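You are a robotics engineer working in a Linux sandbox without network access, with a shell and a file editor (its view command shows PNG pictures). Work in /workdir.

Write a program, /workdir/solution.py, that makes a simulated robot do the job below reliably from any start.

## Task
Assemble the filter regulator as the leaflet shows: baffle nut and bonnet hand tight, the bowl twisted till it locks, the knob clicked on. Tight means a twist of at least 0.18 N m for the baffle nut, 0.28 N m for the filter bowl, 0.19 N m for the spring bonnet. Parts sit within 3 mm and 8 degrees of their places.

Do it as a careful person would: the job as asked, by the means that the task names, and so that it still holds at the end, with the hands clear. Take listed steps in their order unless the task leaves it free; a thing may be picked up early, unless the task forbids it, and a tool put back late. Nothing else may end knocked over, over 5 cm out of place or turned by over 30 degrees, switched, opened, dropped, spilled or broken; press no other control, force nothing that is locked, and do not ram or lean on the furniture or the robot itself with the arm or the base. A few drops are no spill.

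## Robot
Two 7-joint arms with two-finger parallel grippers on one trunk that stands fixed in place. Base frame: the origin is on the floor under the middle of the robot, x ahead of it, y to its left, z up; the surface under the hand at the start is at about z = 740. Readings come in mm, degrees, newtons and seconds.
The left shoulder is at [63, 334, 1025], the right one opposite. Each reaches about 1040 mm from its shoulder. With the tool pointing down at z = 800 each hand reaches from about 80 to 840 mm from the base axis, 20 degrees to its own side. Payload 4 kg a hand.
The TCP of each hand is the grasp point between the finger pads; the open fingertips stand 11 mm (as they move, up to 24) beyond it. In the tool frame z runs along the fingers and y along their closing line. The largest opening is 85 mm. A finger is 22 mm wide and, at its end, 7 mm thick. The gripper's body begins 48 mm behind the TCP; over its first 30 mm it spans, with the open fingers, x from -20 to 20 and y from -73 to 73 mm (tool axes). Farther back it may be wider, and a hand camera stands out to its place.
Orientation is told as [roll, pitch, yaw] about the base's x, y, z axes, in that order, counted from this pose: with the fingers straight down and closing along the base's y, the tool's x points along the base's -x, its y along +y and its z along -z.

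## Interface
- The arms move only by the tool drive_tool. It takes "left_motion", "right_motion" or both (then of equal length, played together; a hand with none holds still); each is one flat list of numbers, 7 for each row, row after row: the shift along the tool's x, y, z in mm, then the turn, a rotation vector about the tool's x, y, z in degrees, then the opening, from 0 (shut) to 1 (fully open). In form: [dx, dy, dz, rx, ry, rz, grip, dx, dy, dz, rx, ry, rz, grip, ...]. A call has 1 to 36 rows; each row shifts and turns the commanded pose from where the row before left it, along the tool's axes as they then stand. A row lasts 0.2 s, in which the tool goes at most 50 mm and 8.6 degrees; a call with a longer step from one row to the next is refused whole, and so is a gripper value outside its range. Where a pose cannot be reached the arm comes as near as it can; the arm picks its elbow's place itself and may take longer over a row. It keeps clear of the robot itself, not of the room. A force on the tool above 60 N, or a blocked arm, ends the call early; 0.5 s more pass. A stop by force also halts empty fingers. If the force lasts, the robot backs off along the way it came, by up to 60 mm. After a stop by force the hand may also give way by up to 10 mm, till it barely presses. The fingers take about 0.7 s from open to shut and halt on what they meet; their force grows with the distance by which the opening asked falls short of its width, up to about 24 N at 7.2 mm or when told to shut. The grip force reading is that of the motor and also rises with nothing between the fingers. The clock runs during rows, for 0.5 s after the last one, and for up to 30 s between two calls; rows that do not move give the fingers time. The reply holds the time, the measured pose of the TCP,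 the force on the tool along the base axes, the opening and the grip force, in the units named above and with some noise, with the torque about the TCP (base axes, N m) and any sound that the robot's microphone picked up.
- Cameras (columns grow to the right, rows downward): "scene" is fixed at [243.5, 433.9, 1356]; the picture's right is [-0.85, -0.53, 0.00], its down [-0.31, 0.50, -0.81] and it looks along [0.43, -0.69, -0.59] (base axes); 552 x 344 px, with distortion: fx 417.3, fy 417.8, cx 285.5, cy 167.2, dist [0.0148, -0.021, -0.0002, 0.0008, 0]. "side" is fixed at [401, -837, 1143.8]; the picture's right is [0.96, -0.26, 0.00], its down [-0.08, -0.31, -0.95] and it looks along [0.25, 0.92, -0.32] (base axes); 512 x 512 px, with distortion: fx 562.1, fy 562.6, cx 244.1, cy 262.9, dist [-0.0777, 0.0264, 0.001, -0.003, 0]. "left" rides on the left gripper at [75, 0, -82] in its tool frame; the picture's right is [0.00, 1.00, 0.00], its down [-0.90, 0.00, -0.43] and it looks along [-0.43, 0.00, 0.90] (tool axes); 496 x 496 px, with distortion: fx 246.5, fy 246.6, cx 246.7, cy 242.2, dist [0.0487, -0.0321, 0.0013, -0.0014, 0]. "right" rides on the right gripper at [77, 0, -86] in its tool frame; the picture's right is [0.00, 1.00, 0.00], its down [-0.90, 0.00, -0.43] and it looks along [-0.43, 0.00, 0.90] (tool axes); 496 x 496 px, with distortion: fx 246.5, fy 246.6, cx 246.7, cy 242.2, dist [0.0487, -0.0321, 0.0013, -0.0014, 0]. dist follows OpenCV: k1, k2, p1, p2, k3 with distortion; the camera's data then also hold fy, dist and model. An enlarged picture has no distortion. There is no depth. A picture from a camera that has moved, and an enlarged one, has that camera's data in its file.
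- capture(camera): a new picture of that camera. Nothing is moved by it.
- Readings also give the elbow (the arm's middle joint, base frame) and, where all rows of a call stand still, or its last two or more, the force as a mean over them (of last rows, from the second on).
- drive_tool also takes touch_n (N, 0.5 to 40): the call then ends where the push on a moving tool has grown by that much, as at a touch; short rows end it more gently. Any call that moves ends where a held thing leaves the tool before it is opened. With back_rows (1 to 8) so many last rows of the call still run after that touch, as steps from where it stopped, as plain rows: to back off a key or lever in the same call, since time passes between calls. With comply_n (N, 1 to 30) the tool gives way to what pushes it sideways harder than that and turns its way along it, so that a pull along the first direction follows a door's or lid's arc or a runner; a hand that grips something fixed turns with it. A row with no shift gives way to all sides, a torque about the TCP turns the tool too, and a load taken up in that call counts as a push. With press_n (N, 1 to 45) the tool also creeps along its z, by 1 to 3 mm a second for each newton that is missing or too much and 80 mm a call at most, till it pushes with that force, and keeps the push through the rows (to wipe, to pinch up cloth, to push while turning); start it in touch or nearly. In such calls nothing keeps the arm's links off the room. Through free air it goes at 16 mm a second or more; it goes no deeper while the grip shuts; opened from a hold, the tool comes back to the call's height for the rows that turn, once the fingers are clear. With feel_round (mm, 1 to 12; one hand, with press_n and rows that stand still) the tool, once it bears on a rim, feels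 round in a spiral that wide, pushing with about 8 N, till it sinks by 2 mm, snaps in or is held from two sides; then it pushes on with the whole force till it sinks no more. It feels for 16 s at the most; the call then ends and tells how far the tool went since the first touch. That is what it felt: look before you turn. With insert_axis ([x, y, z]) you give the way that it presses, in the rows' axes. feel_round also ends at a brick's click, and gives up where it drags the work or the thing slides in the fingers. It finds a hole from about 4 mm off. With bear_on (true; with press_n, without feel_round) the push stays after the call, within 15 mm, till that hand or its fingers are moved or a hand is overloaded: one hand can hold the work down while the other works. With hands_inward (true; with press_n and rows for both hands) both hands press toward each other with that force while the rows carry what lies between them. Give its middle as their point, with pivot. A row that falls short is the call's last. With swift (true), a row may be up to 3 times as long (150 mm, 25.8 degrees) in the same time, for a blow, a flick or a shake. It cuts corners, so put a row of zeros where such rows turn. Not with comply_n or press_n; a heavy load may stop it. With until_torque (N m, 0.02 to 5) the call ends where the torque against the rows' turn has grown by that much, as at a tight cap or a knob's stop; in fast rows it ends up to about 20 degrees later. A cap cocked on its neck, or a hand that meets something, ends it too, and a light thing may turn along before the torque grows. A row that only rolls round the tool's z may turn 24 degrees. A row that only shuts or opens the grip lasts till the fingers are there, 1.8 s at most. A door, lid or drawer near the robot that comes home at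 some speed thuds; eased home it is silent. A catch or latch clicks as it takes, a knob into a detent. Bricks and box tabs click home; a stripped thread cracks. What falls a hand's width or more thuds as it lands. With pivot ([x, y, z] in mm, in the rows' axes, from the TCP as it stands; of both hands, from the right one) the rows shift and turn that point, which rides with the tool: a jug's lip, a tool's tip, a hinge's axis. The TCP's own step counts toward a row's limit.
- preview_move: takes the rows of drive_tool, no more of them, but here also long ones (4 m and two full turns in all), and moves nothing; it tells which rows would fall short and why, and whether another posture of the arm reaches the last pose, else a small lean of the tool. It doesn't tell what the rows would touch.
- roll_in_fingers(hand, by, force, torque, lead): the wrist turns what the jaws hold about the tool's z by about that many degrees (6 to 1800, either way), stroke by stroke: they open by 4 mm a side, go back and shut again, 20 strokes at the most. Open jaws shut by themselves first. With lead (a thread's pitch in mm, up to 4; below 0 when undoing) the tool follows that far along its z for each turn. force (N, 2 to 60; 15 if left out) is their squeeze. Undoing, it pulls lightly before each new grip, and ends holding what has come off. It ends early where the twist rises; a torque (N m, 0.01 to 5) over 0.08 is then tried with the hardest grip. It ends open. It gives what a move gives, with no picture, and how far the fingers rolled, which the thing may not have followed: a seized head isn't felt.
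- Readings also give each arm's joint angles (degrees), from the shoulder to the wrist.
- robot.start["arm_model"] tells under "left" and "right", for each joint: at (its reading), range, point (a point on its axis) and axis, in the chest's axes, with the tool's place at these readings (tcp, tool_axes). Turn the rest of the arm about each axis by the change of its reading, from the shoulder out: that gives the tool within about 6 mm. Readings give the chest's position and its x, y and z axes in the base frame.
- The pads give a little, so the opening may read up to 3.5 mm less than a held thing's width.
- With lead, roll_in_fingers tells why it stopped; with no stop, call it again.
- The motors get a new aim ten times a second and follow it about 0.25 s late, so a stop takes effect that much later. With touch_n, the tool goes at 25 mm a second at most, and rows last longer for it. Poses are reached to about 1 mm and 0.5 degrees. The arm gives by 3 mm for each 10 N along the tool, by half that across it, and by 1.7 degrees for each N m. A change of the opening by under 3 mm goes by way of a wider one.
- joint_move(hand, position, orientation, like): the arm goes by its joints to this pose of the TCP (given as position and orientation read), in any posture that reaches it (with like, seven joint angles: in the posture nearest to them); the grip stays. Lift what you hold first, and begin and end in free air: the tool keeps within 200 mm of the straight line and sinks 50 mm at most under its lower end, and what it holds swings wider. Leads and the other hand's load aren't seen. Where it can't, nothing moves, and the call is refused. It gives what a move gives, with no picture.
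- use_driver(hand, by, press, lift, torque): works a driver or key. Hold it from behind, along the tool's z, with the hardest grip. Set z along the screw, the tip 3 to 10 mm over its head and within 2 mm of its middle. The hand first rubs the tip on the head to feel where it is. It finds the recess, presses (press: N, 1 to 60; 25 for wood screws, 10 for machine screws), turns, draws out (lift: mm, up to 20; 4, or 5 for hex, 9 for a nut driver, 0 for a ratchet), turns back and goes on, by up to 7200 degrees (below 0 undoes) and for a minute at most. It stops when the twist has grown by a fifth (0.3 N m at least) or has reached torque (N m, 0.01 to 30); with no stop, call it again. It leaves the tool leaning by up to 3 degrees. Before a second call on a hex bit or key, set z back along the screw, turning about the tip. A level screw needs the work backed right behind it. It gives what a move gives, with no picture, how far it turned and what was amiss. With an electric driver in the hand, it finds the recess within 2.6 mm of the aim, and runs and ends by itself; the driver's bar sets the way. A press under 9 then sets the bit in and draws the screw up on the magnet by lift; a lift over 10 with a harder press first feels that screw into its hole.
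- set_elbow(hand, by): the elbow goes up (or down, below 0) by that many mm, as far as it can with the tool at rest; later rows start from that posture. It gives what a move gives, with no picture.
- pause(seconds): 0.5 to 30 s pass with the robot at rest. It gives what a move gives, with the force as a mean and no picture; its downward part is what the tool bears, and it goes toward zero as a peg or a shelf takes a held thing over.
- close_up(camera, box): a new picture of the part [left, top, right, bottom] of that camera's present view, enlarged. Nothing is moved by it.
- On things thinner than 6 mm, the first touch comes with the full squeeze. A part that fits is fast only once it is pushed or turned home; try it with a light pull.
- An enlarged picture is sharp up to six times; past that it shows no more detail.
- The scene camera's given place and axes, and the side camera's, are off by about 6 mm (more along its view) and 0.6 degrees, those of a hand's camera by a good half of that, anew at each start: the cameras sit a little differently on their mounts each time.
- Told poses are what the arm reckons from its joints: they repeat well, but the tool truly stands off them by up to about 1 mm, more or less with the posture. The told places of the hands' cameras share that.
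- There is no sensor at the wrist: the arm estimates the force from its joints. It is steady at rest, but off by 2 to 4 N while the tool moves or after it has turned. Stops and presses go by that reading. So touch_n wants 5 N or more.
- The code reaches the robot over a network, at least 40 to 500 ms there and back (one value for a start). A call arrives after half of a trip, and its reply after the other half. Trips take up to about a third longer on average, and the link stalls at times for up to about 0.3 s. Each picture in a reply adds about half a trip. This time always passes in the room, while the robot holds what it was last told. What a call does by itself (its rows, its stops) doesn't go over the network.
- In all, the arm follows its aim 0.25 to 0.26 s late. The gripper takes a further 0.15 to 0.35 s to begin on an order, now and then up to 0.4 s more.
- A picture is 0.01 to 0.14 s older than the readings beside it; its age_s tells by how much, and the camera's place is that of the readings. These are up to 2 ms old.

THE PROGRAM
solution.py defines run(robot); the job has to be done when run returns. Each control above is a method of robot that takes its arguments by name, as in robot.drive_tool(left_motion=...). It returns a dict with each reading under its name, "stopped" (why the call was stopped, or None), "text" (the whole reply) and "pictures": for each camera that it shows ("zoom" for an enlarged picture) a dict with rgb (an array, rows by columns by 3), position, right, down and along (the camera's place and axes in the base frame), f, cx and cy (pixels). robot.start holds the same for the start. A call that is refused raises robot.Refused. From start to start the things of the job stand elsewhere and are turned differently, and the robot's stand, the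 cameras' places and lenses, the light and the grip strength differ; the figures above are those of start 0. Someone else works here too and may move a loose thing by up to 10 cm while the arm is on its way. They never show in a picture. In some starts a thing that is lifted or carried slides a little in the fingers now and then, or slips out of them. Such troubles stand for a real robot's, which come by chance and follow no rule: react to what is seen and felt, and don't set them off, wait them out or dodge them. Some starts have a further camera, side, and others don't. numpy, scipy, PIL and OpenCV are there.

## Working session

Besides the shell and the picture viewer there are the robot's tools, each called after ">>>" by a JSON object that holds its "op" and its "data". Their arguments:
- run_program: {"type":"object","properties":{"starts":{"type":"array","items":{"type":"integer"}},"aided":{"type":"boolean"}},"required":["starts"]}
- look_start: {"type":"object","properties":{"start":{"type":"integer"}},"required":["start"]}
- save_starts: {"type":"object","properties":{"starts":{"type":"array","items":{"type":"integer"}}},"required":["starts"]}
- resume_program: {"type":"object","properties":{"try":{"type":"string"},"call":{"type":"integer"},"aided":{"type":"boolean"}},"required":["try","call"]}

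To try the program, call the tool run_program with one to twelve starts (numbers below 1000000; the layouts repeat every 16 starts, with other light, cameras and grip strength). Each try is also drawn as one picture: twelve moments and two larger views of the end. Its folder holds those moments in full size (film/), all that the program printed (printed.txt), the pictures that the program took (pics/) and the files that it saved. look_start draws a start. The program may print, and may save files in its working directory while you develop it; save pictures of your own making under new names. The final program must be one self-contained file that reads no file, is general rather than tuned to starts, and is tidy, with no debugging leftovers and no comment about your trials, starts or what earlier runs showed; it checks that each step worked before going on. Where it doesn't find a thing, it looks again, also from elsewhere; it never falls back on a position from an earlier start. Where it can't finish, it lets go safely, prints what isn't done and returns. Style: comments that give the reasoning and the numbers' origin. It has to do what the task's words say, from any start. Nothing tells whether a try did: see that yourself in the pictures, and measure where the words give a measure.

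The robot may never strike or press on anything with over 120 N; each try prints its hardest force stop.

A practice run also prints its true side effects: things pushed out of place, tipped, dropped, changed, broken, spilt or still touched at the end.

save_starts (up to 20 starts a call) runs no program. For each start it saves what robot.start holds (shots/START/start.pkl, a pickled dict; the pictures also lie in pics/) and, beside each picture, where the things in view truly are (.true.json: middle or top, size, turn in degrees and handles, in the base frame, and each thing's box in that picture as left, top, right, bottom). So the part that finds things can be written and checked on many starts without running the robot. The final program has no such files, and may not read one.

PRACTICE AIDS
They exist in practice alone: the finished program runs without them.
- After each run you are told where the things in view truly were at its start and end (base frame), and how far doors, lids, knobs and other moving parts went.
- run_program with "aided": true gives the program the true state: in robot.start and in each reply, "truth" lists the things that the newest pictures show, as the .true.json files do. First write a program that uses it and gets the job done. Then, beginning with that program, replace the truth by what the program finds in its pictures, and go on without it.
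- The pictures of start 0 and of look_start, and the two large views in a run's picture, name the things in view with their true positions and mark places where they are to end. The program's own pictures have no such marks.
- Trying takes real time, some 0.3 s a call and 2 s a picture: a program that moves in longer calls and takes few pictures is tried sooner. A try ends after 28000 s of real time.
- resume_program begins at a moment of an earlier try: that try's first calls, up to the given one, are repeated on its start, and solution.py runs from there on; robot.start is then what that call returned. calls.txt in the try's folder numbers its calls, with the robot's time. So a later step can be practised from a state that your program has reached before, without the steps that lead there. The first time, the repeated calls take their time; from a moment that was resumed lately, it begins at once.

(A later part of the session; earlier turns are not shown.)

View /workdir/pics/m1.png

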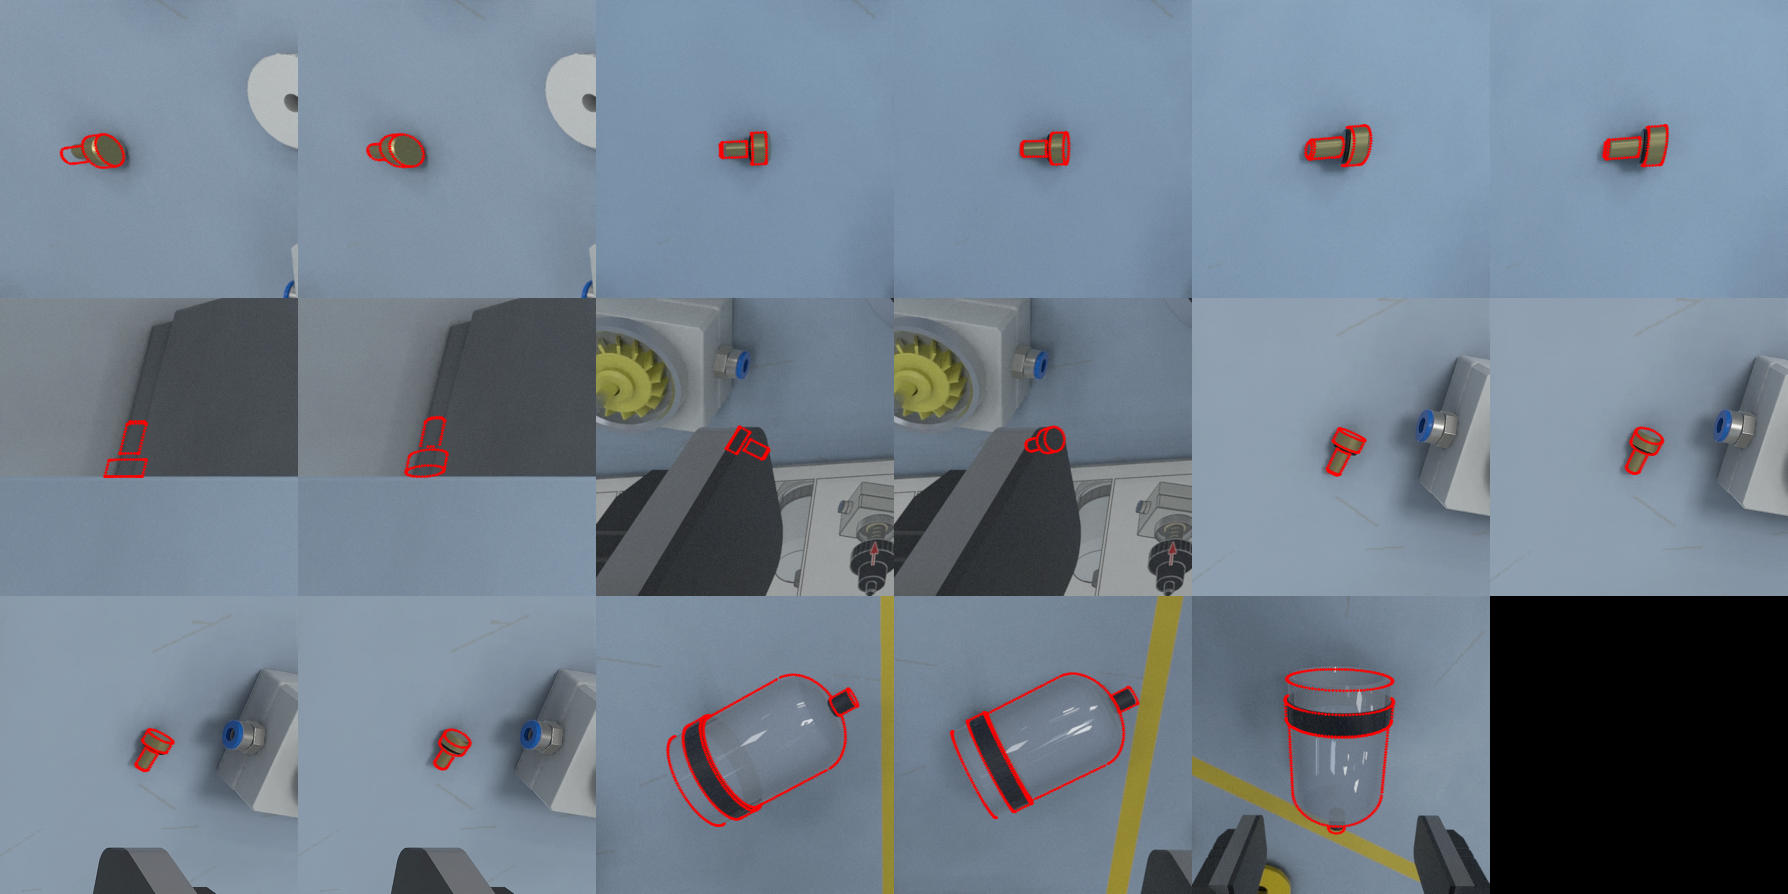

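```bash
cd /workdir; ls; wc -l src/*; cat build.sh; ls runs | tail -20
```

```text
build.sh
dev
lg.sh
mont.py
pics
runs
shots
solution.py
src
start0
  180 src/1_geometry.py
  186 src/2_vision.py
  140 src/3_parts.py
  253 src/4_hand.py
  176 src/5_bench.py
  157 src/6_plan.py
  448 src/7_job.py
 1540 total
#!/bin/bash
# ./build.sh [extra.py]  -> dev build ;  ./build.sh final -> the tidy program
cd /workdir
if [ "$1" = final ]; then cat src/*.py | grep -v '# DEV$' > solution.py
else cat src/*.py dev/devtools.py "$@" > solution.py; fi
020_start11
020_start12
020_start13
020_start14
020_start15
020_start16
020_start4
020_start6
020_start7
020_start8
020_start9
021_start14
022_start14
023_start15
024_start3
025_start14
026_start14
027_start14
028_start14
029_start14
```

```bash
cd /workdir; cat src/1_geometry.py src/2_vision.py
```

```text
"""Assembles the filter regulator.

Both hand cameras survey the bench. The head is moved to where both arms reach it, lengthwise across
the robot. Each part is found by its colour, measured by fitting its outline to a close-up, and set on in
the leaflet's order. For the three parts that are twisted, one hand holds the head while the other turns.
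Every move starts from a fresh survey, so whatever has shifted or fallen is picked up where it now is.

Lengths are in mm and angles in degrees. The sizes of the parts and the gripper were measured in close-ups.
"""
from functools import lru_cache

import cv2
import numpy as np
from scipy.ndimage import maximum_filter, maximum_filter1d
from scipy.spatial import cKDTree
from scipy.spatial.transform import Rotation

X, Y, Z = np.eye(3)


class Mishap(Exception):
    """A move did not go as planned: let go safely, look again and choose anew."""


# ---------------------------------------------------------------- geometry

def turn(vector):
    """Rotation matrix of a rotation vector in degrees."""
    return Rotation.from_rotvec(np.asarray(vector, float), degrees=True).as_matrix()


def turn_of(matrix):
    return Rotation.from_matrix(matrix).as_rotvec(degrees=True)


def unit(v):
    return v / (np.linalg.norm(v, axis=-1, keepdims=True) + 1e-12)


def bearing(v):
    return np.degrees(np.arctan2(v[1], v[0]))


def across(v):
    """Length of the level part of a vector."""
    return np.hypot(v[..., 0], v[..., 1])


def grid(step, *reach):
    """All points of a regular grid around the origin."""
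    axes = [np.arange(-np.ceil(r / step), np.ceil(r / step) + 1) * step for r in reach]
    return np.stack(np.meshgrid(*axes, indexing="ij"), -1).reshape(-1, len(reach))


def line(a, b, gap):
    """Points along a line, and its direction at each."""
    a, b = np.array(a, float), np.array(b, float)
    n = max(2, int(np.linalg.norm(b - a) / gap))
    return a + (np.arange(n)[:, None] + 0.5) / n * (b - a), np.tile(unit(b - a), (n, 1))


def circle(radius, height, gap):
    """Points round a level circle, and its direction at each."""
    a = np.linspace(0, 2 * np.pi, max(16, int(2 * np.pi * radius / gap)), endpoint=False)
    return (np.stack([radius * np.cos(a), radius * np.sin(a), height + 0 * a], 1),
            np.stack([-np.sin(a), np.cos(a), 0 * a], 1))


def joined(curves):
    return tuple(np.vstack([curve[k] for curve in curves] + [np.zeros((0, 3))]) for k in (0, 1))


class Pose:
    """A rigid placement: origin p, axes as the columns of R."""

    def __init__(self, p=(0, 0, 0), R=None):
        self.p = np.array(p, float)
        self.R = np.eye(3) if R is None else np.array(R, float)

    def __mul__(self, other):
        return Pose(self.p + self.R @ other.p, self.R @ other.R)

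    def inverse(self):
        return Pose(-self.R.T @ self.p, self.R.T)

    def out(self, points):
        return np.asarray(points, float) @ self.R.T + self.p

    def into(self, points):
        return (np.asarray(points, float) - self.p) @ self.R

    def moved(self, shift):
        return Pose(self.p + shift, self.R)

    def at_height(self, z):
        return Pose([*self.p[:2], z], self.R)

    def nudged(self, x):
        """Shifted by x[:3] and turned about its own origin by x[3:6], both in the outer frame."""
        return Pose(self.p + x[:3], turn(x[3:6]) @ self.R)


# Each shape tells which points are inside it, and which edges it would show to an eye (both in its own frame).
# The inside is shrunk by a quarter millimetre so that a surface does not hide its own edges.

class Turned:
    """A solid of revolution, from its outline (radius, height); rims and flanks are the edges that show."""
    CELL = 0.1

    def __init__(self, outline, rims=None, flanks=None):
        self.rims = [v for v in outline if v[0] > 0] if rims is None else rims
        self.flanks = [(a, b) for a, b in zip(outline, outline[1:]) if b[1] - a[1] > 2] if flanks is None else flanks
        self.low = min(z for _, z in outline) - 1
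        cells = np.round((np.array(outline, float) - [0, self.low]) / self.CELL).astype(np.int32)
        mask = cv2.fillPoly(np.zeros(cells.max(0)[::-1] + 10, np.uint8), [cells], 1)
        self.mask = cv2.erode(mask, np.ones((5, 5), np.uint8)) > 0

    def inside(self, P):
        i = np.clip((P[..., 2] - self.low) / self.CELL, 0, self.mask.shape[0] - 1).astype(int)
        j = np.minimum(across(P) / self.CELL, self.mask.shape[1] - 1).astype(int)
        return self.mask[i, j]

    def edges(self, eye, gap):
        curves = [circle(r, z, gap) for r, z in self.rims]
        for (r0, z0), (r1, z1) in self.flanks:
            # A cone's outline lies where the line of sight grazes it.
            c = (r0 + (r1 - r0) * (eye[2] - z0) / (z1 - z0)) / max(across(eye), 1e-6)
            if abs(c) < 0.98:
                for a in np.arctan2(eye[1], eye[0]) + np.array([-1, 1]) * np.arccos(c):
                    way = np.array([np.cos(a), np.sin(a), 0])
                    curves.append(line(r0 * way + z0 * Z, r1 * way + z1 * Z, gap))
        return joined(curves)


class Dome:
    """The upper half of a flattened ball."""

    def __init__(self, radius, height):
        self.radius, self.squash = radius, np.array([1, 1, height / radius])

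    def inside(self, P):
        return (P[..., 2] > 0) & (np.linalg.norm(P / self.squash, axis=-1) < self.radius - 0.25)

    def edges(self, eye, gap):
        # Unflattened, the outline is a circle square to the line of sight.
        eye = eye / self.squash
        near = self.radius / np.linalg.norm(eye)
        side = unit(np.cross(eye, [0.01, 0.02, 1]))
        axes = np.stack([side, np.cross(unit(eye), side), unit(eye)])
        P, T = (v @ axes * self.squash for v in circle(self.radius * np.sqrt(1 - near ** 2), self.radius * near, gap))
        return P[P[:, 2] > 0], unit(T[P[:, 2] > 0])


class Block:
    """A box between two corners; lines are the edges that show."""

    def __init__(self, a, b, lines=()):
        self.low, self.high, self.lines = np.minimum(a, b), np.maximum(a, b), lines

    def inside(self, P):
        return ((P > self.low + 0.25) & (P < self.high - 0.25)).all(-1)

    def edges(self, eye, gap):
        return joined([line(a, b, gap) for a, b in self.lines])


class Body:
    """Several shapes, each given alone or with its pose."""

    def __init__(self, *pieces):
        self.pieces = [piece if isinstance(piece, tuple) else (piece, Pose()) for piece in pieces]

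    def inside(self, P):
        return np.any([shape.inside(pose.into(P)) for shape, pose in self.pieces], 0)

    def edges(self, eye, gap):
        curves = [(shape.edges(pose.into(eye), gap), pose) for shape, pose in self.pieces]
        return joined([(pose.out(P), T @ pose.R.T) for (P, T), pose in curves])


# ---------------------------------------------------------------- seeing

# Colours as (brightness, red over green, blue over yellow) in natural logs, less those of the blue bench top,
# which cancels the light and the camera's cast: the mean and the tolerance of each.
PAINTS = {
    "bench": ((0.0, 0.0, 0.0), (0.4, 0.045, 0.08)),
    "glass": ((-0.15, 0.05, -0.08), (0.3, 0.04, 0.06)),
    "grey": ((0.1, 0.09, -0.15), (0.3, 0.045, 0.07)),
    "white": ((0.27, 0.13, -0.2), (0.22, 0.06, 0.09)),
    "lime": ((-0.2, 0.15, -1.0), (0.35, 0.08, 0.25)),
    "brown": ((-0.55, 0.33, -0.65), (0.4, 0.08, 0.2)),
    "brass": ((-0.45, 0.22, -0.68), (0.45, 0.07, 0.18)),
    "dusky": ((-1.0, 0.15, -0.35), (0.4, 0.1, 0.25)),
    "black": ((-1.45, 0.09, -0.06), (0.5, 0.12, 0.18)),
    "green": ((-0.75, -0.47, -0.3), (0.45, 0.2, 0.2)),
    "blue": ((-0.5, -0.38, 0.7), (0.4, 0.2, 0.25)),
}


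def likeness(tint, paint):
    mean, tolerance = np.float32(PAINTS[paint])
    return np.exp(-0.5 * (((tint - mean) / tolerance) ** 2).sum(-1))


def sample(image, uv):
    """The image, interpolated at pixel places of any shape (cv2.remap wants them in short rows)."""
    flat = uv.reshape(-1, 2).astype(np.float32)
    n = len(flat)
    flat = np.vstack([flat, np.zeros((1024 - n % 1024, 2), np.float32)]).reshape(-1, 1024, 2)
    out = cv2.remap(image, flat, None, cv2.INTER_LINEAR, borderMode=cv2.BORDER_REPLICATE)
    return out.reshape(-1, *image.shape[2:])[:n].reshape(uv.shape[:-1] + image.shape[2:])


def told_pose(picture):
    u, _, vt = np.linalg.svd(np.stack([picture[k] for k in ("right", "down", "along")], 1))
    return Pose(picture["position"], u @ vt)


class View:
    """A hand camera's picture, with the poses of the tool and of the camera (eye)."""

    def __init__(self, picture, tool, mount):
        self.tool, self.eye = tool, tool * mount
        self.f = np.array([picture["f"], picture.get("fy", picture["f"])], float)
        self.centre = np.array([picture["cx"], picture["cy"]], float)
        self.dist = picture.get("dist")
        self.rgb = rgb = picture["rgb"].astype(np.float32)
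        self.size = np.array(rgb.shape[1::-1])
        # The square root evens out the grain between dark and bright, so one threshold serves for all edges.
        tone = cv2.GaussianBlur(np.sqrt(rgb + 4), (0, 0), 0.9)
        self.gx, self.gy = cv2.Sobel(tone, -1, 1, 0) / 8, cv2.Sobel(tone, -1, 0, 1) / 8
        self.grain = float(np.percentile(np.linalg.norm(self.gx[::2, ::2], axis=2), 40)) + 0.01
        r, g, b = np.moveaxis(np.log(cv2.GaussianBlur(rgb, (0, 0), 0.6) + 8), -1, 0)
        self.tint = np.stack([(r + g + b) / 3, r - g, b - (r + g) / 2], -1)

    def balance(self, bench):
        """Take the bench's colour off the tints; its brightness comes from this picture, if enough of it shows."""
        self.tint -= np.float32(bench)
        weight = likeness(self.tint * np.float32([0.3, 1, 1]), "bench")
        self.tint[..., 0] -= (weight * self.tint[..., 0]).sum() / (weight.sum() + 0.02 * weight.size)

    def project(self, P, eye=None):
        q = (eye or self.eye).into(P)
        xy = q[..., :2] / np.maximum(q[..., 2:], 1.0)
        if self.dist is not None:
            k1, k2, p1, p2, k3 = self.dist
            x, y = xy[..., 0], xy[..., 1]
            r2 = np.minimum(x * x + y * y, 2.5)  # beyond the picture's corners the polynomial would fold back
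            g = 1 + r2 * (k1 + r2 * (k2 + r2 * k3))
            xy = np.stack([x * g + 2 * p1 * x * y + p2 * (r2 + 2 * x * x),
                           y * g + p1 * (r2 + 2 * y * y) + 2 * p2 * x * y], -1)
        return self.centre + self.f * xy

    def within(self, uv, margin=0):
        return ((uv >= margin) & (uv <= self.size - 1 - margin)).all(-1)

    def scale(self, point):
        """Pixels a millimetre at that point."""
        return self.f[0] / max(self.eye.into(point)[2], 10)

    def gradient(self, uv, normal):
        return sample(self.gx, uv) * normal[..., :1] + sample(self.gy, uv) * normal[..., 1:]


RAY_STEPS = np.r_[0.7:8:0.7, 8:40:1.5, 40:130:3.0]


def in_sight(view, eye, P, solids):
    """Which points are in the picture and not behind any of the solids (shape, pose)."""
    seen = view.within(view.project(P, eye), 4)
    rays = P[seen, None] + RAY_STEPS[:, None] * unit(eye.p - P[seen])[:, None]
    seen[seen] = ~np.any([shape.inside(pose.into(rays)).any(1) for shape, pose in solids], 0)
    return seen


def seen_edges(view, eye, shape, pose, others):
    """A shape's visible edge points in its own frame, their pixels and the directions across them."""
    P, T = shape.edges(pose.into(eye.p), max(0.5, 4 / view.scale(pose.p)))
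    seen = in_sight(view, eye, pose.out(P), [(shape, pose), *others])
    P, T = P[seen], T[seen]
    uv = view.project(pose.out(P), eye)
    return P, uv, unit(view.project(pose.out(P + 0.05 * T), eye) - uv)[:, ::-1] * [1, -1]


def search(view, shape, pose, others, shifts):
    """The best of the shifted poses, by how much of the outline lies on edges, and that share."""
    P, _, normal = seen_edges(view, view.eye, shape, pose, others)
    if len(P) < 20:
        return pose, 0.0
    some = np.linspace(0, len(P) - 1, min(len(P), 300)).astype(int)
    P, normal = pose.out(P[some]), normal[some]
    scores = []
    for chunk in np.array_split(shifts, len(shifts) // 500 + 1):
        uv = view.project(P + chunk[:, None])
        strength = np.linalg.norm(view.gradient(uv, normal[None]), axis=-1) * view.within(uv)
        scores.extend(np.tanh(strength / (8 * view.grain)).mean(1))
    scores *= 1 - 0.1 * (across(shifts) / across(shifts).max()) ** 2  # of two that fit alike, the nearer is likelier
    return pose.moved(shifts[np.argmax(scores)]), max(scores)


def nearest_edges(view, uv, normal, span):
    """How far along each normal the nearest clear edge lies (pixels), and how far it can be trusted."""
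    s = np.arange(-np.ceil(span) - 1, np.ceil(span) + 1.1, 0.5)
    strip, along = uv[:, None] + s[:, None] * normal[:, None], normal[:, None, ::-1] * [1, -1]
    m = np.linalg.norm(sum(view.gradient(strip + k * along, normal[:, None]) for k in (-1.5, 0, 1.5)), axis=-1) / 3
    mid = m[:, 1:-1]
    trust = np.clip((mid / view.grain - 1.8) / 4, 0, 1) * (mid >= m[:, :-2]) * (mid > m[:, 2:])
    i, k = np.arange(len(uv)), np.argmax(trust * mid ** 0.25 * np.exp(-(s[1:-1] / span) ** 2), 1)
    a, b, c = m[i, k], m[i, k + 1], m[i, k + 2]
    return s[k + 1] + 0.25 * np.clip((a - c) / np.minimum(a - 2 * b + c, -1e-9), -1, 1), trust[i, k]


def refine(scene, x, spread):
    """Adjust x till the outlines of scene(x), a list of (view, eye, shape, pose, others), lie on the edges.

    spread tells how far each unknown may be off. Returns x and the share of the outlines that was matched.
    """
    first = x = np.array(x, float)
    prior = 1 / np.asarray(spread, float) ** 2
    for span in (0.9, 0.6, 0.4, 0.3):  # edges are sought ever nearer to the outline
        terms = []
        for view, eye, shape, pose, others in scene(x):
            P, uv, normal = seen_edges(view, eye, shape, pose, others)
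            pixels = max(1.5, span * view.scale(pose.p))
            offset, trust = nearest_edges(view, uv, normal, pixels)
            terms.append((P, uv + offset[:, None] * normal, normal / (0.3 * pixels), trust))

        def misfit(x):
            return np.concatenate([((view.project(pose.out(P), eye) - goal) * normal).sum(1)
                                   for (view, eye, _, pose, _), (P, goal, normal, _) in zip(scene(x), terms)])
        trust, r = np.concatenate([term[3] for term in terms]), misfit(x)
        J = np.stack([(misfit(x + 0.01 * e) - r) / 0.01 for e in np.eye(len(x))], 1)
        step = np.zeros(len(x))
        for _ in range(6):  # reweighting drops the points that caught a wrong edge
            w = trust / (1 + (r + J @ step) ** 2) ** 2
            step = np.linalg.solve((J.T * w) @ J + np.diag(prior), -(J.T * w) @ r - prior * (x - first))
        x = x + step
    matched = (np.abs(r + J @ step) < 1.5) & (trust > 0.1)
    return x, matched.mean() if len(matched) > 20 else 0.0


def fit(view, shape, guess, others=(), reach=(4, 4, 0), side=3, lift=0.02, tilt=0.01, yaws=(0,)):
    """The pose of a shape near a guess, and the share of its outline that was matched.

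    It is sought within reach of the guess and at the yaws; side, lift and tilt tell how free it is after that.
    """
    shifts = grid(max(0.35 if not reach[2] else 0.6, 2 / view.scale(guess.p)), *reach)
    leads = [search(view, shape, guess.nudged([0, 0, 0, 0, 0, yaw]), others, shifts) for yaw in yaws]
    fits = []
    for rough, _ in sorted(leads, key=lambda lead: -lead[1])[:3]:
        x, share = refine(lambda x: [(view, view.eye, shape, rough.nudged(x), others)], np.zeros(6),
                          [side, side, lift, tilt, tilt, max(0.01, np.ptp(yaws) / 3)])
        fits.append((rough.nudged(x), share))
    return max(fits, key=lambda found: found[1])


def paint_match(view, part, pose, others=()):
    """How well the visible faces of a part at that pose have its colours."""
    matches = []
    for paint, P in part.patches:
        P = pose.out(P)[in_sight(view, view.eye, pose.out(P), [(part.shape, pose), *others])]
        if len(P) > 8:
            matches.append(likeness(sample(view.tint, view.project(P)), paint).mean())
    return float(np.mean(matches)) if matches else 0.0
```

```bash
cd /workdir; cat src/3_parts.py src/4_hand.py
```

```text
# ---------------------------------------------------------------- the parts

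class Part:
    """A thing of the job. Its frame stands on the middle of its foot, z up.

    columns   upright cylinders (x, y, radius, top) that enclose it, for keeping clear of it
    faces     painted bands (paint, from, to) along its outline, for telling it from others
    signs     level rings (paint, inner radius, outer radius, height) by which a survey finds it, or if it is
              oblong, level strips along its x (paint, from, to, height, half width)
    grip, tip the width that the fingers take, and the height of their tips on it
    Heights of its foot above the bench as it goes on, at socket (x along the head):
    clear     the top of what it passes over    mouth   where it has to be centred
    rest      where the fingers let go          seat    where it ends
    twist     the twist that makes it tight (N m), with the pitch of its thread, or none for a twist lock
    snap      the push that clicks it on (N)
    """

    def __init__(self, name, shape, columns, faces, signs=None, grip=0, tip=0, socket=0,
                 clear=0, mouth=0, rest=0, seat=0, twist=0, pitch=0, snap=0):
        self.name, self.shape, self.grip, self.tip = name, shape, grip, tip
        self.standing, self.faint = self, 1.0
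        self.columns = np.array([(0, 0, *column)[-4:] for column in columns], float)
        self.oblong = bool(self.columns[:, 0].any())
        self.radius, self.height = (abs(self.columns[:, 0]) + self.columns[:, 2]).max(), self.columns[:, 3].max()
        self.patches = [(paint, np.vstack([circle(*v, 2)[0] for v in np.linspace(a, b, 3)])) for paint, a, b in faces]
        self.signs = signs or [(paint, a[0], b[0], a[1]) for paint, a, b in faces if a[1] == b[1] > 0]
        self.socket, self.clear, self.mouth, self.rest, self.seat = socket, clear, mouth, rest, seat
        self.twist, self.pitch, self.snap = twist, pitch, snap
        self.foot = np.vstack([circle(r, 0, 6)[0] + [x, y, 0] for x, y, r, _ in self.columns])
        self.skin = np.vstack([self.foot] + [circle(r, z, 6)[0] + [x, y, 0] for x, y, r, z in self.columns])


class Fallen(Part):
    """A part that lies on its side, as a thing of its own. Its x runs along the part's axis toward the top.

    Its origin is under the place where the fingers take it: at that far from the foot, where the axis is at
    that height and dips by slope. sides are the painted bands that show now.
    """

    def __init__(self, part, at, height, slope, tip, sides, faint=1.0):
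        frame = Pose(height * Z, turn((90 + slope) * Y)) * Pose(-at * Z)
        stations = [(z, part.columns[part.columns[:, 3] >= z, 2].max()) for z in np.linspace(0, part.height, 9)]
        strips = [("dusky" if paint == "brass" else paint, a[1] - at, b[1] - at, height + 0.8 * a[0], 0.7 * a[0])
                  for paint, a, b in sides]  # from afar, so small a piece of brass blends with its shadow
        super().__init__("fallen " + part.name, Body((part.shape, frame)),
                         [(z - at, 0, r, height + r) for z, r in stations], sides, strips, part.grip, tip)
        self.standing, self.faint, self.frame = part, faint, Pose(frame.p, turn(90 * Y))
        self.patches = [(paint, frame.out(P)) for paint, P in self.patches]


STUD, BOSS = -40.0, 40.0  # the two sockets, along the head's x
TOP = 36.0  # of the head's block

HEAD = Part(
    "head",
    Body(Block((-74, -28, 0), (74, 28, TOP - 0.3),
               [((-72, s * 28, TOP - 0.4), (72, s * 28, TOP - 0.4)) for s in (-1, 1)]
               + [((s * 74, -26, TOP - 0.4), (s * 74, 26, TOP - 0.4)) for s in (-1, 1)]),
         (Turned([(23.4, TOP - 1), (27.5, TOP - 1), (27.5, 44.3), (24.9, 44.3), (23.4, 42.8)],
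                 [(27.5, 44.3), (24.9, 44.3), (23.4, 42.8), (23.4, TOP), (27.5, TOP)], []), Pose(STUD * X)),
         (Turned([(0, TOP - 1), (3, TOP - 1), (3, 85.8), (2.1, 87), (0, 87)],
                 [(2.1, 87)], [((3, TOP + 2), (3, 85.5))]), Pose(STUD * X)),
         (Turned([(19, TOP - 1), (21.9, TOP - 1), (21.9, 45.2), (20.1, 46.1), (19, 45)],
                 [(21.9, 45.2), (20.1, 46.1), (19, 45), (19, TOP), (6.8, TOP)], []), Pose(BOSS * X))),
    [(x, 0, 28, TOP) for x in (-20, 0, 20, 46)] + [(x, y, 11, TOP) for x in (-65, 65) for y in (-19, 0, 19)]
    + [(x, 0, 9, 28) for x in (-78, 78)] + [(STUD, 0, 28, 45), (STUD, 0, 3, 87), (BOSS, 0, 22, 46)],
    [], [("grey", -74, 74, TOP, 28)], grip=56, tip=10)

RING = Part(
    "swirl ring",
    Turned([(3.5, 0), (15, 0), (15, 8.5), (8.3, 8.5), (8.3, 11.5), (6.8, 13), (3.5, 13)],
           [(15, 8.5), (8.3, 11.5), (6.8, 13), (3.5, 13), (8.3, 8.5)], []),
    [(19, 13)], [("lime", (9, 8.5), (14, 8.5))],
    grip=37, tip=2.5, socket=STUD, clear=87, mouth=87, rest=43.5, seat=36)  # the fingertips stay above the collar

ELEMENT = Part(
    "filter element",
    Turned([(8.9, 0), (12.9, 0), (12.9, 32), (8.9, 32)], [(12.9, 0), (12.9, 31.8), (8.9, 32)]),
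    [(13, 32)], [("brown", (9.7, 32), (12.2, 32))],
    grip=25.6, tip=12, socket=STUD, clear=87, mouth=49, rest=44.5, seat=44.5)

NUT = Part(
    "baffle nut",
    Turned([(3.3, 0), (17, 0), (17, 10), (3.3, 10)], flanks=[]),
    [(17.5, 10)], [("white", (5, 10), (15, 10))],
    grip=33.3, tip=1.5, socket=STUD, clear=87, mouth=87, rest=82.5, seat=76.7, twist=0.18, pitch=1)

BOWL = Part(
    "filter bowl",
    Body(Turned([(0, 0), (23, 0), (23, 9), (24.2, 9), (24.2, 18), (23, 18.8), (23, 56.5), (0, 56.5)],
                [(23, 0), (24.2, 9), (24.2, 18), (23, 18.8)], [((24.2, 9), (24.2, 18)), ((23, 20), (23, 56))]),
         (Dome(23, 16.3), Pose(56.5 * Z)), Turned([(0, 72.5), (4.35, 72.5), (4.35, 81.5), (0, 81.5)])),
    [(24.5, 64), (17, 73), (5, 82)], [("black", (1, 81.5), (3, 81.5))], [("black", 0, 3, 80), ("glass", 9, 17, 68)],
    grip=45.6, tip=28, socket=STUD, clear=87, mouth=44.3, rest=37, seat=36, twist=0.28)

POPPET = Part(
    "valve poppet",
    Turned([(0, 0), (6, 0), (6, 5.5), (5.6, 6.8), (3, 7.6), (3, 17.3), (2.3, 18), (0, 18)],
           [(6, 0), (5.9, 5.5), (3, 7.6), (3, 17.3), (2.3, 18)]),
    [(6, 18)], [("brass", (0.5, 18), (1.6, 18)), ("black", (3.8, 7.4), (5, 7))], [("dusky", 0, 4, 9)],
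    grip=6, tip=9, socket=BOSS, clear=46, mouth=TOP, rest=29, seat=18)  # the fingertips stay above the block

DIAPHRAGM = Part(
    "diaphragm",
    Turned([(0, 0), (18.5, 0), (18.5, 2), (13, 2), (13, 3.2), (5.5, 3.2), (5.5, 14.5), (4, 17), (0, 17)],
           [(18.5, 0), (18.5, 2), (13, 3.1), (4, 17)], [((5.5, 4), (5.5, 14.5))]),
    [(18.5, 4), (5.5, 17)], [("black", (14.5, 2), (17, 2)), ("brass", (7, 3.2), (12, 3.2))],
    grip=10.8, tip=8.5, socket=BOSS, clear=46, mouth=46, rest=36, seat=36)

SPRING = Part(
    "range spring",
    Turned([(6.7, 0), (9.3, 0), (9.3, 31), (6.7, 31)], [(9.3, 1.3), (9.3, 30.7), (6.7, 30.7)], [((9.2, 1), (9.2, 30))]),
    [(9.5, 32)], [("green", (7.4, 31), (8.6, 31))], [("green", 7.4, 8.6, z) for z in (2, 30)],
    grip=18.6, tip=14, socket=BOSS, clear=53, mouth=53, rest=39.7, seat=39.7)

BONNET = Part(
    "spring bonnet",
    Turned([(0, 0), (25, 0), (25, 13), (15, 22), (14, 40), (5, 40), (5, 50), (4, 51), (0, 51)]),
    [(25.5, 14), (20, 22), (15, 40), (5, 51)], [("black", (23, 15), (17, 20.3)), ("black", (7, 40), (12, 40))],
    [("black", 0, 21, 18)],
    grip=29, tip=23.5, socket=BOSS, clear=72, mouth=46, rest=41, seat=36, twist=0.19, pitch=2)

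KNOB = Part(
    "setting knob",
    Turned([(0, 0), (16, 0), (16, 20), (14, 22), (0, 22)]),
    [(16.5, 22)], [("blue", (1, 22), (12, 22))],
    grip=32.3, tip=5, socket=BOSS, clear=87, mouth=87, rest=76, seat=76, snap=14)

PARTS = [RING, ELEMENT, NUT, BOWL, POPPET, DIAPHRAGM, SPRING, BONNET, KNOB]  # in the leaflet's order

# The slender ones may topple when they slip from the fingers. The poppet rests on its foot's rim, or on its stem too.
POPPET_SIDES = [("brass", (6, 1), (6, 4.5)), ("brass", (3, 9), (3, 17))]
FALLEN = [
    Fallen(ELEMENT, 18, 12.9, 0, 4, [("brown", (12.9, 2), (12.9, 30))]),
    Fallen(BOWL, 42, 23.2, 2, 14, [("black", (24.2, 10), (24.2, 17)), ("glass", (23, 25), (23, 55)),
                                   ("black", (4.35, 74), (4.35, 80))], faint=0.7),
    Fallen(POPPET, 11, 6, 0, 1, POPPET_SIDES), Fallen(POPPET, 11, 4.4, 16, 1, POPPET_SIDES),
    Fallen(SPRING, 18, 9.6, 0, 2, [("green", (9.3, 2), (9.3, 29))], faint=0.5)]


# ---------------------------------------------------------------- a hand

DOWN = np.diag([-1.0, 1.0, -1.0])  # the tool's axes at an orientation of zero
BENCH = 740.0  # height of the bench top, as the task gives it; each arm measures its own offset from it
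TRAVEL = 160.0  # of the TCP above the bench: shut fingertips then pass 18 mm over the fitted bowl


def upright(position, yaw):
    return Pose(position, turn([0, 0, yaw]) @ DOWN)


def tip_reach(width):
    """How far the fingertips stand beyond the TCP: 11 mm when open, more as they swing in on their 57 mm links."""
    return 11 + 0.96 * (np.sqrt(57.15 ** 2 - (width / 2 - 4.9) ** 2) - 43)


def fingers(width):
    """The fingers as a camera sees them, in the tool frame: the pads with their edges, and the links behind."""
    h, tip = width / 2 + (0.3 if width > 84 else 0.0), tip_reach(width)
    pieces = []
    for s in (-1, 1):
        lines = [((11, s * (h + d), tip - 36), (11, s * (h + d), tip - 7)) for d in (1.55, 6.65)]
        lines += [((-11, s * h, tip - 30), (-11, s * h, tip - 7)), ((-5, s * h, tip), (5, s * h, tip)),
                  ((11, s * (h + 2), tip - 37.6), (11, s * (h + 6), tip - 37.6)),
                  ((11, s * (h + 1), tip - 3.35), (11, s * (h + 6), tip - 3.35))]
        pieces += [Block((-11, s * h, tip - 37.6), (11, s * (h + 6.65), tip), lines),
                   Block((-7, s * (h + 6), tip - 60), (7, s * (h + 13), tip - 9)),
                   Block((-19, s * (h + 2), tip - 90), (13, s * (h + 25), tip - 41))]
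    return Body(*pieces)


@lru_cache
def hull(width):
    """Points on the outside of the gripper, its camera and the wrist, in the tool frame, for keeping clear."""
    h, tip = width / 2, tip_reach(width)
    # Stations (half thickness, y, z) up the back of a finger, and up its inner link.
    back = [(11, h, tip), (11, h + 7, tip), (11, h + 7, tip - 9), (8, h + 13, tip - 10), (8, h + 14, tip - 32),
            (20, h + 15, tip - 38), (14, h + 32, tip - 45), (14, 66, -62), (14, 70, -90)]
    inner = [(11, h, tip), (11, h, tip - 36), (20, h, tip - 38), (20, 0, -58)]
    rails = np.vstack([line(a, b, 5)[0] for run in (back, inner) for a, b in zip(run, run[1:])] + [back])
    points = [rails * [k, s, 1] for k in (-1, -0.5, 0, 0.5, 1) for s in (-1, 1)]
    points += [circle(radius, z, 10)[0] for radius, z in ((25, -62), (38, -72), (38, -100), (47, -140), (47, -180))]
    points += [grid(10, 20, 20, 20) + [82, 0, -92], grid(10, 10, 20, 20) + [-55, 0, -102]]  # camera; plug box
    return np.vstack(points)


class Hand:
    """One arm with its gripper and camera."""

    def __init__(self, robot, side, readings):
        self.robot, self.side, self.readings = robot, side, readings
        self.sign = 1 if side == "left" else -1
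        self.offset = np.zeros(3)  # added to this arm's readings, it puts the bench top at BENCH
        self.aim = self.pose  # the commanded pose, from which the rows count
        self.opening = 85.0
        self.load = self.held = None  # the part in the fingers, and its pose in the tool frame
        self.heard = ""
        self.lens = robot.start["pictures"][side]
        self.told_mount = self.mount = self.pose.inverse() * told_pose(self.lens)
        self.bench = None  # the bench's colour to this camera
        self.calibrated = self.levelled = False
        model = robot.start["arm_model"][side]
        shoulder, elbow, wrist = np.array(model["point"])[[1, 3, 5]]
        self.shoulder = robot.start["chest position"] + shoulder @ np.array(robot.start["chest axes"])
        # The wrist is kept 15 mm short of the stretched arm, where its joints still answer small moves.
        self.span = np.linalg.norm(elbow - shoulder) + np.linalg.norm(wrist - elbow) - 15
        self.length = np.linalg.norm(model["tcp"] - wrist)

    def read(self, name):
        return self.readings[f"{self.side}_{name}"]

    @property
    def pose(self):
        turned = Rotation.from_euler("xyz", self.read("orientation"), degrees=True).as_matrix()
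        return Pose(self.read("position") + self.offset, turned @ DOWN)

    @property
    def width(self):
        return self.read("width")

    @property
    def flipped(self):
        """After a steep lean the wrist may be bent the other way, which would shift the range of the yaw."""
        return self.read("joint angles")[5] < 0

    def slack(self, tcp, axis=-Z):
        """How much farther the arm could stretch with the tool there, pointing along that axis."""
        return self.span - np.linalg.norm(tcp - self.length * axis - self.shoulder, axis=-1)

    def reaches(self, tcp, axis=-Z, margin=0):
        """Whether the tool gets over that place at its travelling height."""
        return self.slack(tcp * [1, 1, 0] + (BENCH + TRAVEL) * Z, axis) >= margin

    def unwound(self, yaw):
        """The yaw as the last joint counts it, whose range is centred about 130 degrees toward the arm's side."""
        return (yaw - 130 * self.sign + 180) % 360 - 180 + 130 * self.sign

    def can_roll(self, yaw):
        """The joint turns 175 degrees either way; the rest of the arm's posture takes up to 20 of them."""
        return abs(self.unwound(yaw) - 130 * self.sign) <= 155

    def yaw_of(self, pose):
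        return self.unwound(bearing([pose.R[1, 1] - pose.R[0, 0], -pose.R[0, 1] - pose.R[1, 0]]))

    def holds(self, part):
        """The pads give by up to 3.5 mm, and the swirl ring's vanes make its width vary."""
        return abs(self.width - part.grip) < 0.15 * part.grip + 2

    def within_reach(self, pose):
        """The pose, drawn toward the shoulder as far as the arm needs."""
        while self.slack(pose.p, pose.R[:, 2]) < 0:
            pose = pose.moved(5 * unit((self.shoulder - pose.p) * [1, 1, 0]))
        return pose

    def call(self, name, **arguments):
        try:
            reply = getattr(self.robot, name)(**arguments)
        except self.robot.Refused as refusal:
            raise Mishap(f"{name} was refused: {refusal}") from None
        self.readings.update(reply)
        self.heard += str(reply.get("heard", ""))
        DEV.call(self, name, arguments, reply)  # DEV
        return reply

    def follow(self, poses, **options):
        """Drive through the poses, one row each. True if it ended early at a touch that was asked for."""
        for i in range(0, len(poses), 36):
            rows, at = [], self.aim
            for pose in poses[i:i + 36]:
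                step, at = at.inverse() * pose, pose
                rows += [*np.round(step.p, 3), *turn_of(step.R), self.opening / 85]
            reply = self.call("drive_tool", **{f"{self.side}_motion": [float(v) for v in rows]}, **options)
            miss = np.r_[self.pose.p - at.p, turn_of(self.pose.R @ at.R.T)]
            astray = np.linalg.norm(miss[:3]) > 6 or np.linalg.norm(miss[3:]) > 4
            # The commanded pose can't be read. After a stop it is where the tool stands, and after a longer way
            # (which is through free air) the estimate is drawn toward the measured pose, so that it can't drift.
            travelled = np.linalg.norm(at.p - self.aim.p) > 15
            self.aim = self.pose if reply["stopped"] or astray else at.nudged(0.3 * miss * travelled)
            if self.load and not self.holds(self.load):
                lost, self.load = self.load, None
                raise Mishap(f"the {lost.name} slipped out of the fingers")
            if reply["stopped"]:
                if "until_torque" in options or "touch_n" in options and "as much as was asked" in reply["stopped"]:
                    return True
                raise Mishap(reply["stopped"])
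            if astray:
                raise Mishap(f"the {self.side} hand fell short of its aim")
        return False

    def between(self, a, b, step):
        """Poses from a to b, rolling the way that keeps the last joint in its range."""
        ends = []
        for pose in (a, b):
            yaw = self.yaw_of(pose)
            ends.append(np.r_[pose.p, turn_of(pose.R @ upright(pose.p, yaw).R.T), yaw])
        way = ends[1] - ends[0]
        n = int(np.ceil(max(1, np.linalg.norm(way[:3]) / step, np.linalg.norm(way[3:]) / 7.5)))  # a row turns 8.6 at most
        return [upright(w[:3], w[6]).nudged(np.r_[0, 0, 0, w[3:6]]) for w in np.linspace(*ends, n + 1)[1:]]

    def move(self, *goals, step=40.0, **options):
        """Go through the goals at step mm a row, and come to rest."""
        poses, at = [], self.aim
        for goal in goals:
            poses += self.between(at, goal, step)
            at = goal
        return self.follow(poses + [at], **options)

    def fly(self, goal):
        """Go to the goal with empty fingers: straight up, over everything, and straight down, feeling the way."""
        tops = [self.within_reach(pose.at_height(max(pose.p[2], BENCH + TRAVEL))) for pose in (self.aim, goal)]
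        if goal.p[2] > BENCH + TRAVEL - 1:
            self.move(*tops, goal)
        elif self.move(*tops) or self.move(goal, step=5, touch_n=14):
            raise Mishap(f"the {self.side} hand met something on its way down")

    def park(self):
        """Go out of the other hand's way. There is room there to undo a flipped wrist, too."""
        self.fly(upright([440, 420 * self.sign, 1020], 0))
        if self.flipped:
            self.call("joint_move", hand=self.side, position=list(self.read("position")), orientation=[0, 0, 0],
                      like=list(self.robot.start[f"{self.side}_joint angles"]))
            self.aim = self.pose

    def shift(self, by, **options):
        return self.move(self.aim.moved(by), **options)

    def twist(self, by, step):
        """Roll clockwise about the tool's own axis. Returns the torque, which grows as something resists."""
        poses = [self.aim * Pose(R=turn(a * Z)) for a in np.linspace(0, by, int(abs(by) / step + 0.99) + 1)]
        self.follow(poses[1:] + poses[-1:])
        return self.read("torque")[2]

    def set_opening(self, opening):
        self.opening = float(np.clip(opening, 0, 85))
        self.follow([self.aim] * 2)

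    def release(self, by=8):
        self.load = None
        self.set_opening(self.width + by)

    def view(self, picture):
        view = View(picture, (told_pose(picture) * self.told_mount.inverse()).moved(self.offset), self.mount)
        if self.bench is not None:
            view.balance(self.bench)
        return view

    def capture(self):
        return self.view(self.call("capture", camera=self.side)["pictures"][self.side])

    def look_at_bench(self):
        """A whole picture; the first also gives the bench's colour, which fills most of the stretch ahead."""
        view = self.capture()
        if self.bench is None:
            self.bench = np.median(sample(view.tint, view.project(grid(10, 130, 200, 0) + [650, 0, BENCH])), 0)
            view.balance(self.bench)
        DEV.keep(f"v{DEV.n:04d}", view, bench=self.bench)  # DEV
        return view

    def close_up(self, points, margin):
        """An enlarged picture of the points with a margin round them; it is sharp up to six times."""
        camera = View(self.lens, self.pose, self.mount)
        points = np.atleast_2d(points)
        uv, pad = camera.project(points), margin * camera.scale(points.mean(0))
        low, high = uv.min(0) - pad, uv.max(0) + pad
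        half = np.clip((high - low).max() / 2, camera.size.min() / 12, camera.size.min() / 2)
        middle = np.clip((low + high) / 2, half, camera.size - half)
        box = [int(v) for v in (*(middle - half), *(middle + half))]
        return self.view(self.call("close_up", camera=self.side, box=box)["pictures"]["zoom"])

    def in_view(self, but):
        """The fingers and their load, as solids that hide what is behind them."""
        loads = [] if self.load in (None, but) else [(self.load.shape, self.pose * self.held)]
        return [(fingers(self.width), self.pose)] + loads

    def find_own_fingers(self):
        """Correct the camera's place from the open fingers: the told one is off by up to a centimetre."""
        view, shape = self.capture(), fingers(self.width)
        shifts = grid(0.7, 5, 5, 12) * [1, 1, 1.5] @ view.eye.R.T  # most of the error lies along the view
        seen, _ = search(view, shape, view.tool, [], shifts)
        rough = self.mount = self.mount.moved(-view.tool.into(seen.p))
        views = [self.close_up(self.pose.out([[11, s * 50, -27], [-11, s * 42, 11]]), 6) for s in (-1, 1)]

        def scene(x):
            return [(view, view.tool * rough.nudged(x), shape, view.tool, []) for view in views]
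        # The pads' edges lie 1.5 mm apart, so several starts are tried against catching the wrong one.
        starts = [(0, 0, 0), (1, 0, 0), (-1, 0, 0), (1, 0, -1.5), (-1, 0, 1.5)]
        x, share = max((refine(scene, (*start, 0, 0, 0), [3, 3, 3, 0.01, 0.01, 0.3]) for start in starts),
                       key=lambda found: found[1])
        DEV.log("fingers", self.side, rough.nudged(x).p - self.told_mount.p, x[3:], share)  # DEV
        self.calibrated = share > 0.6
        self.mount = rough.nudged(x) if self.calibrated else self.told_mount
```

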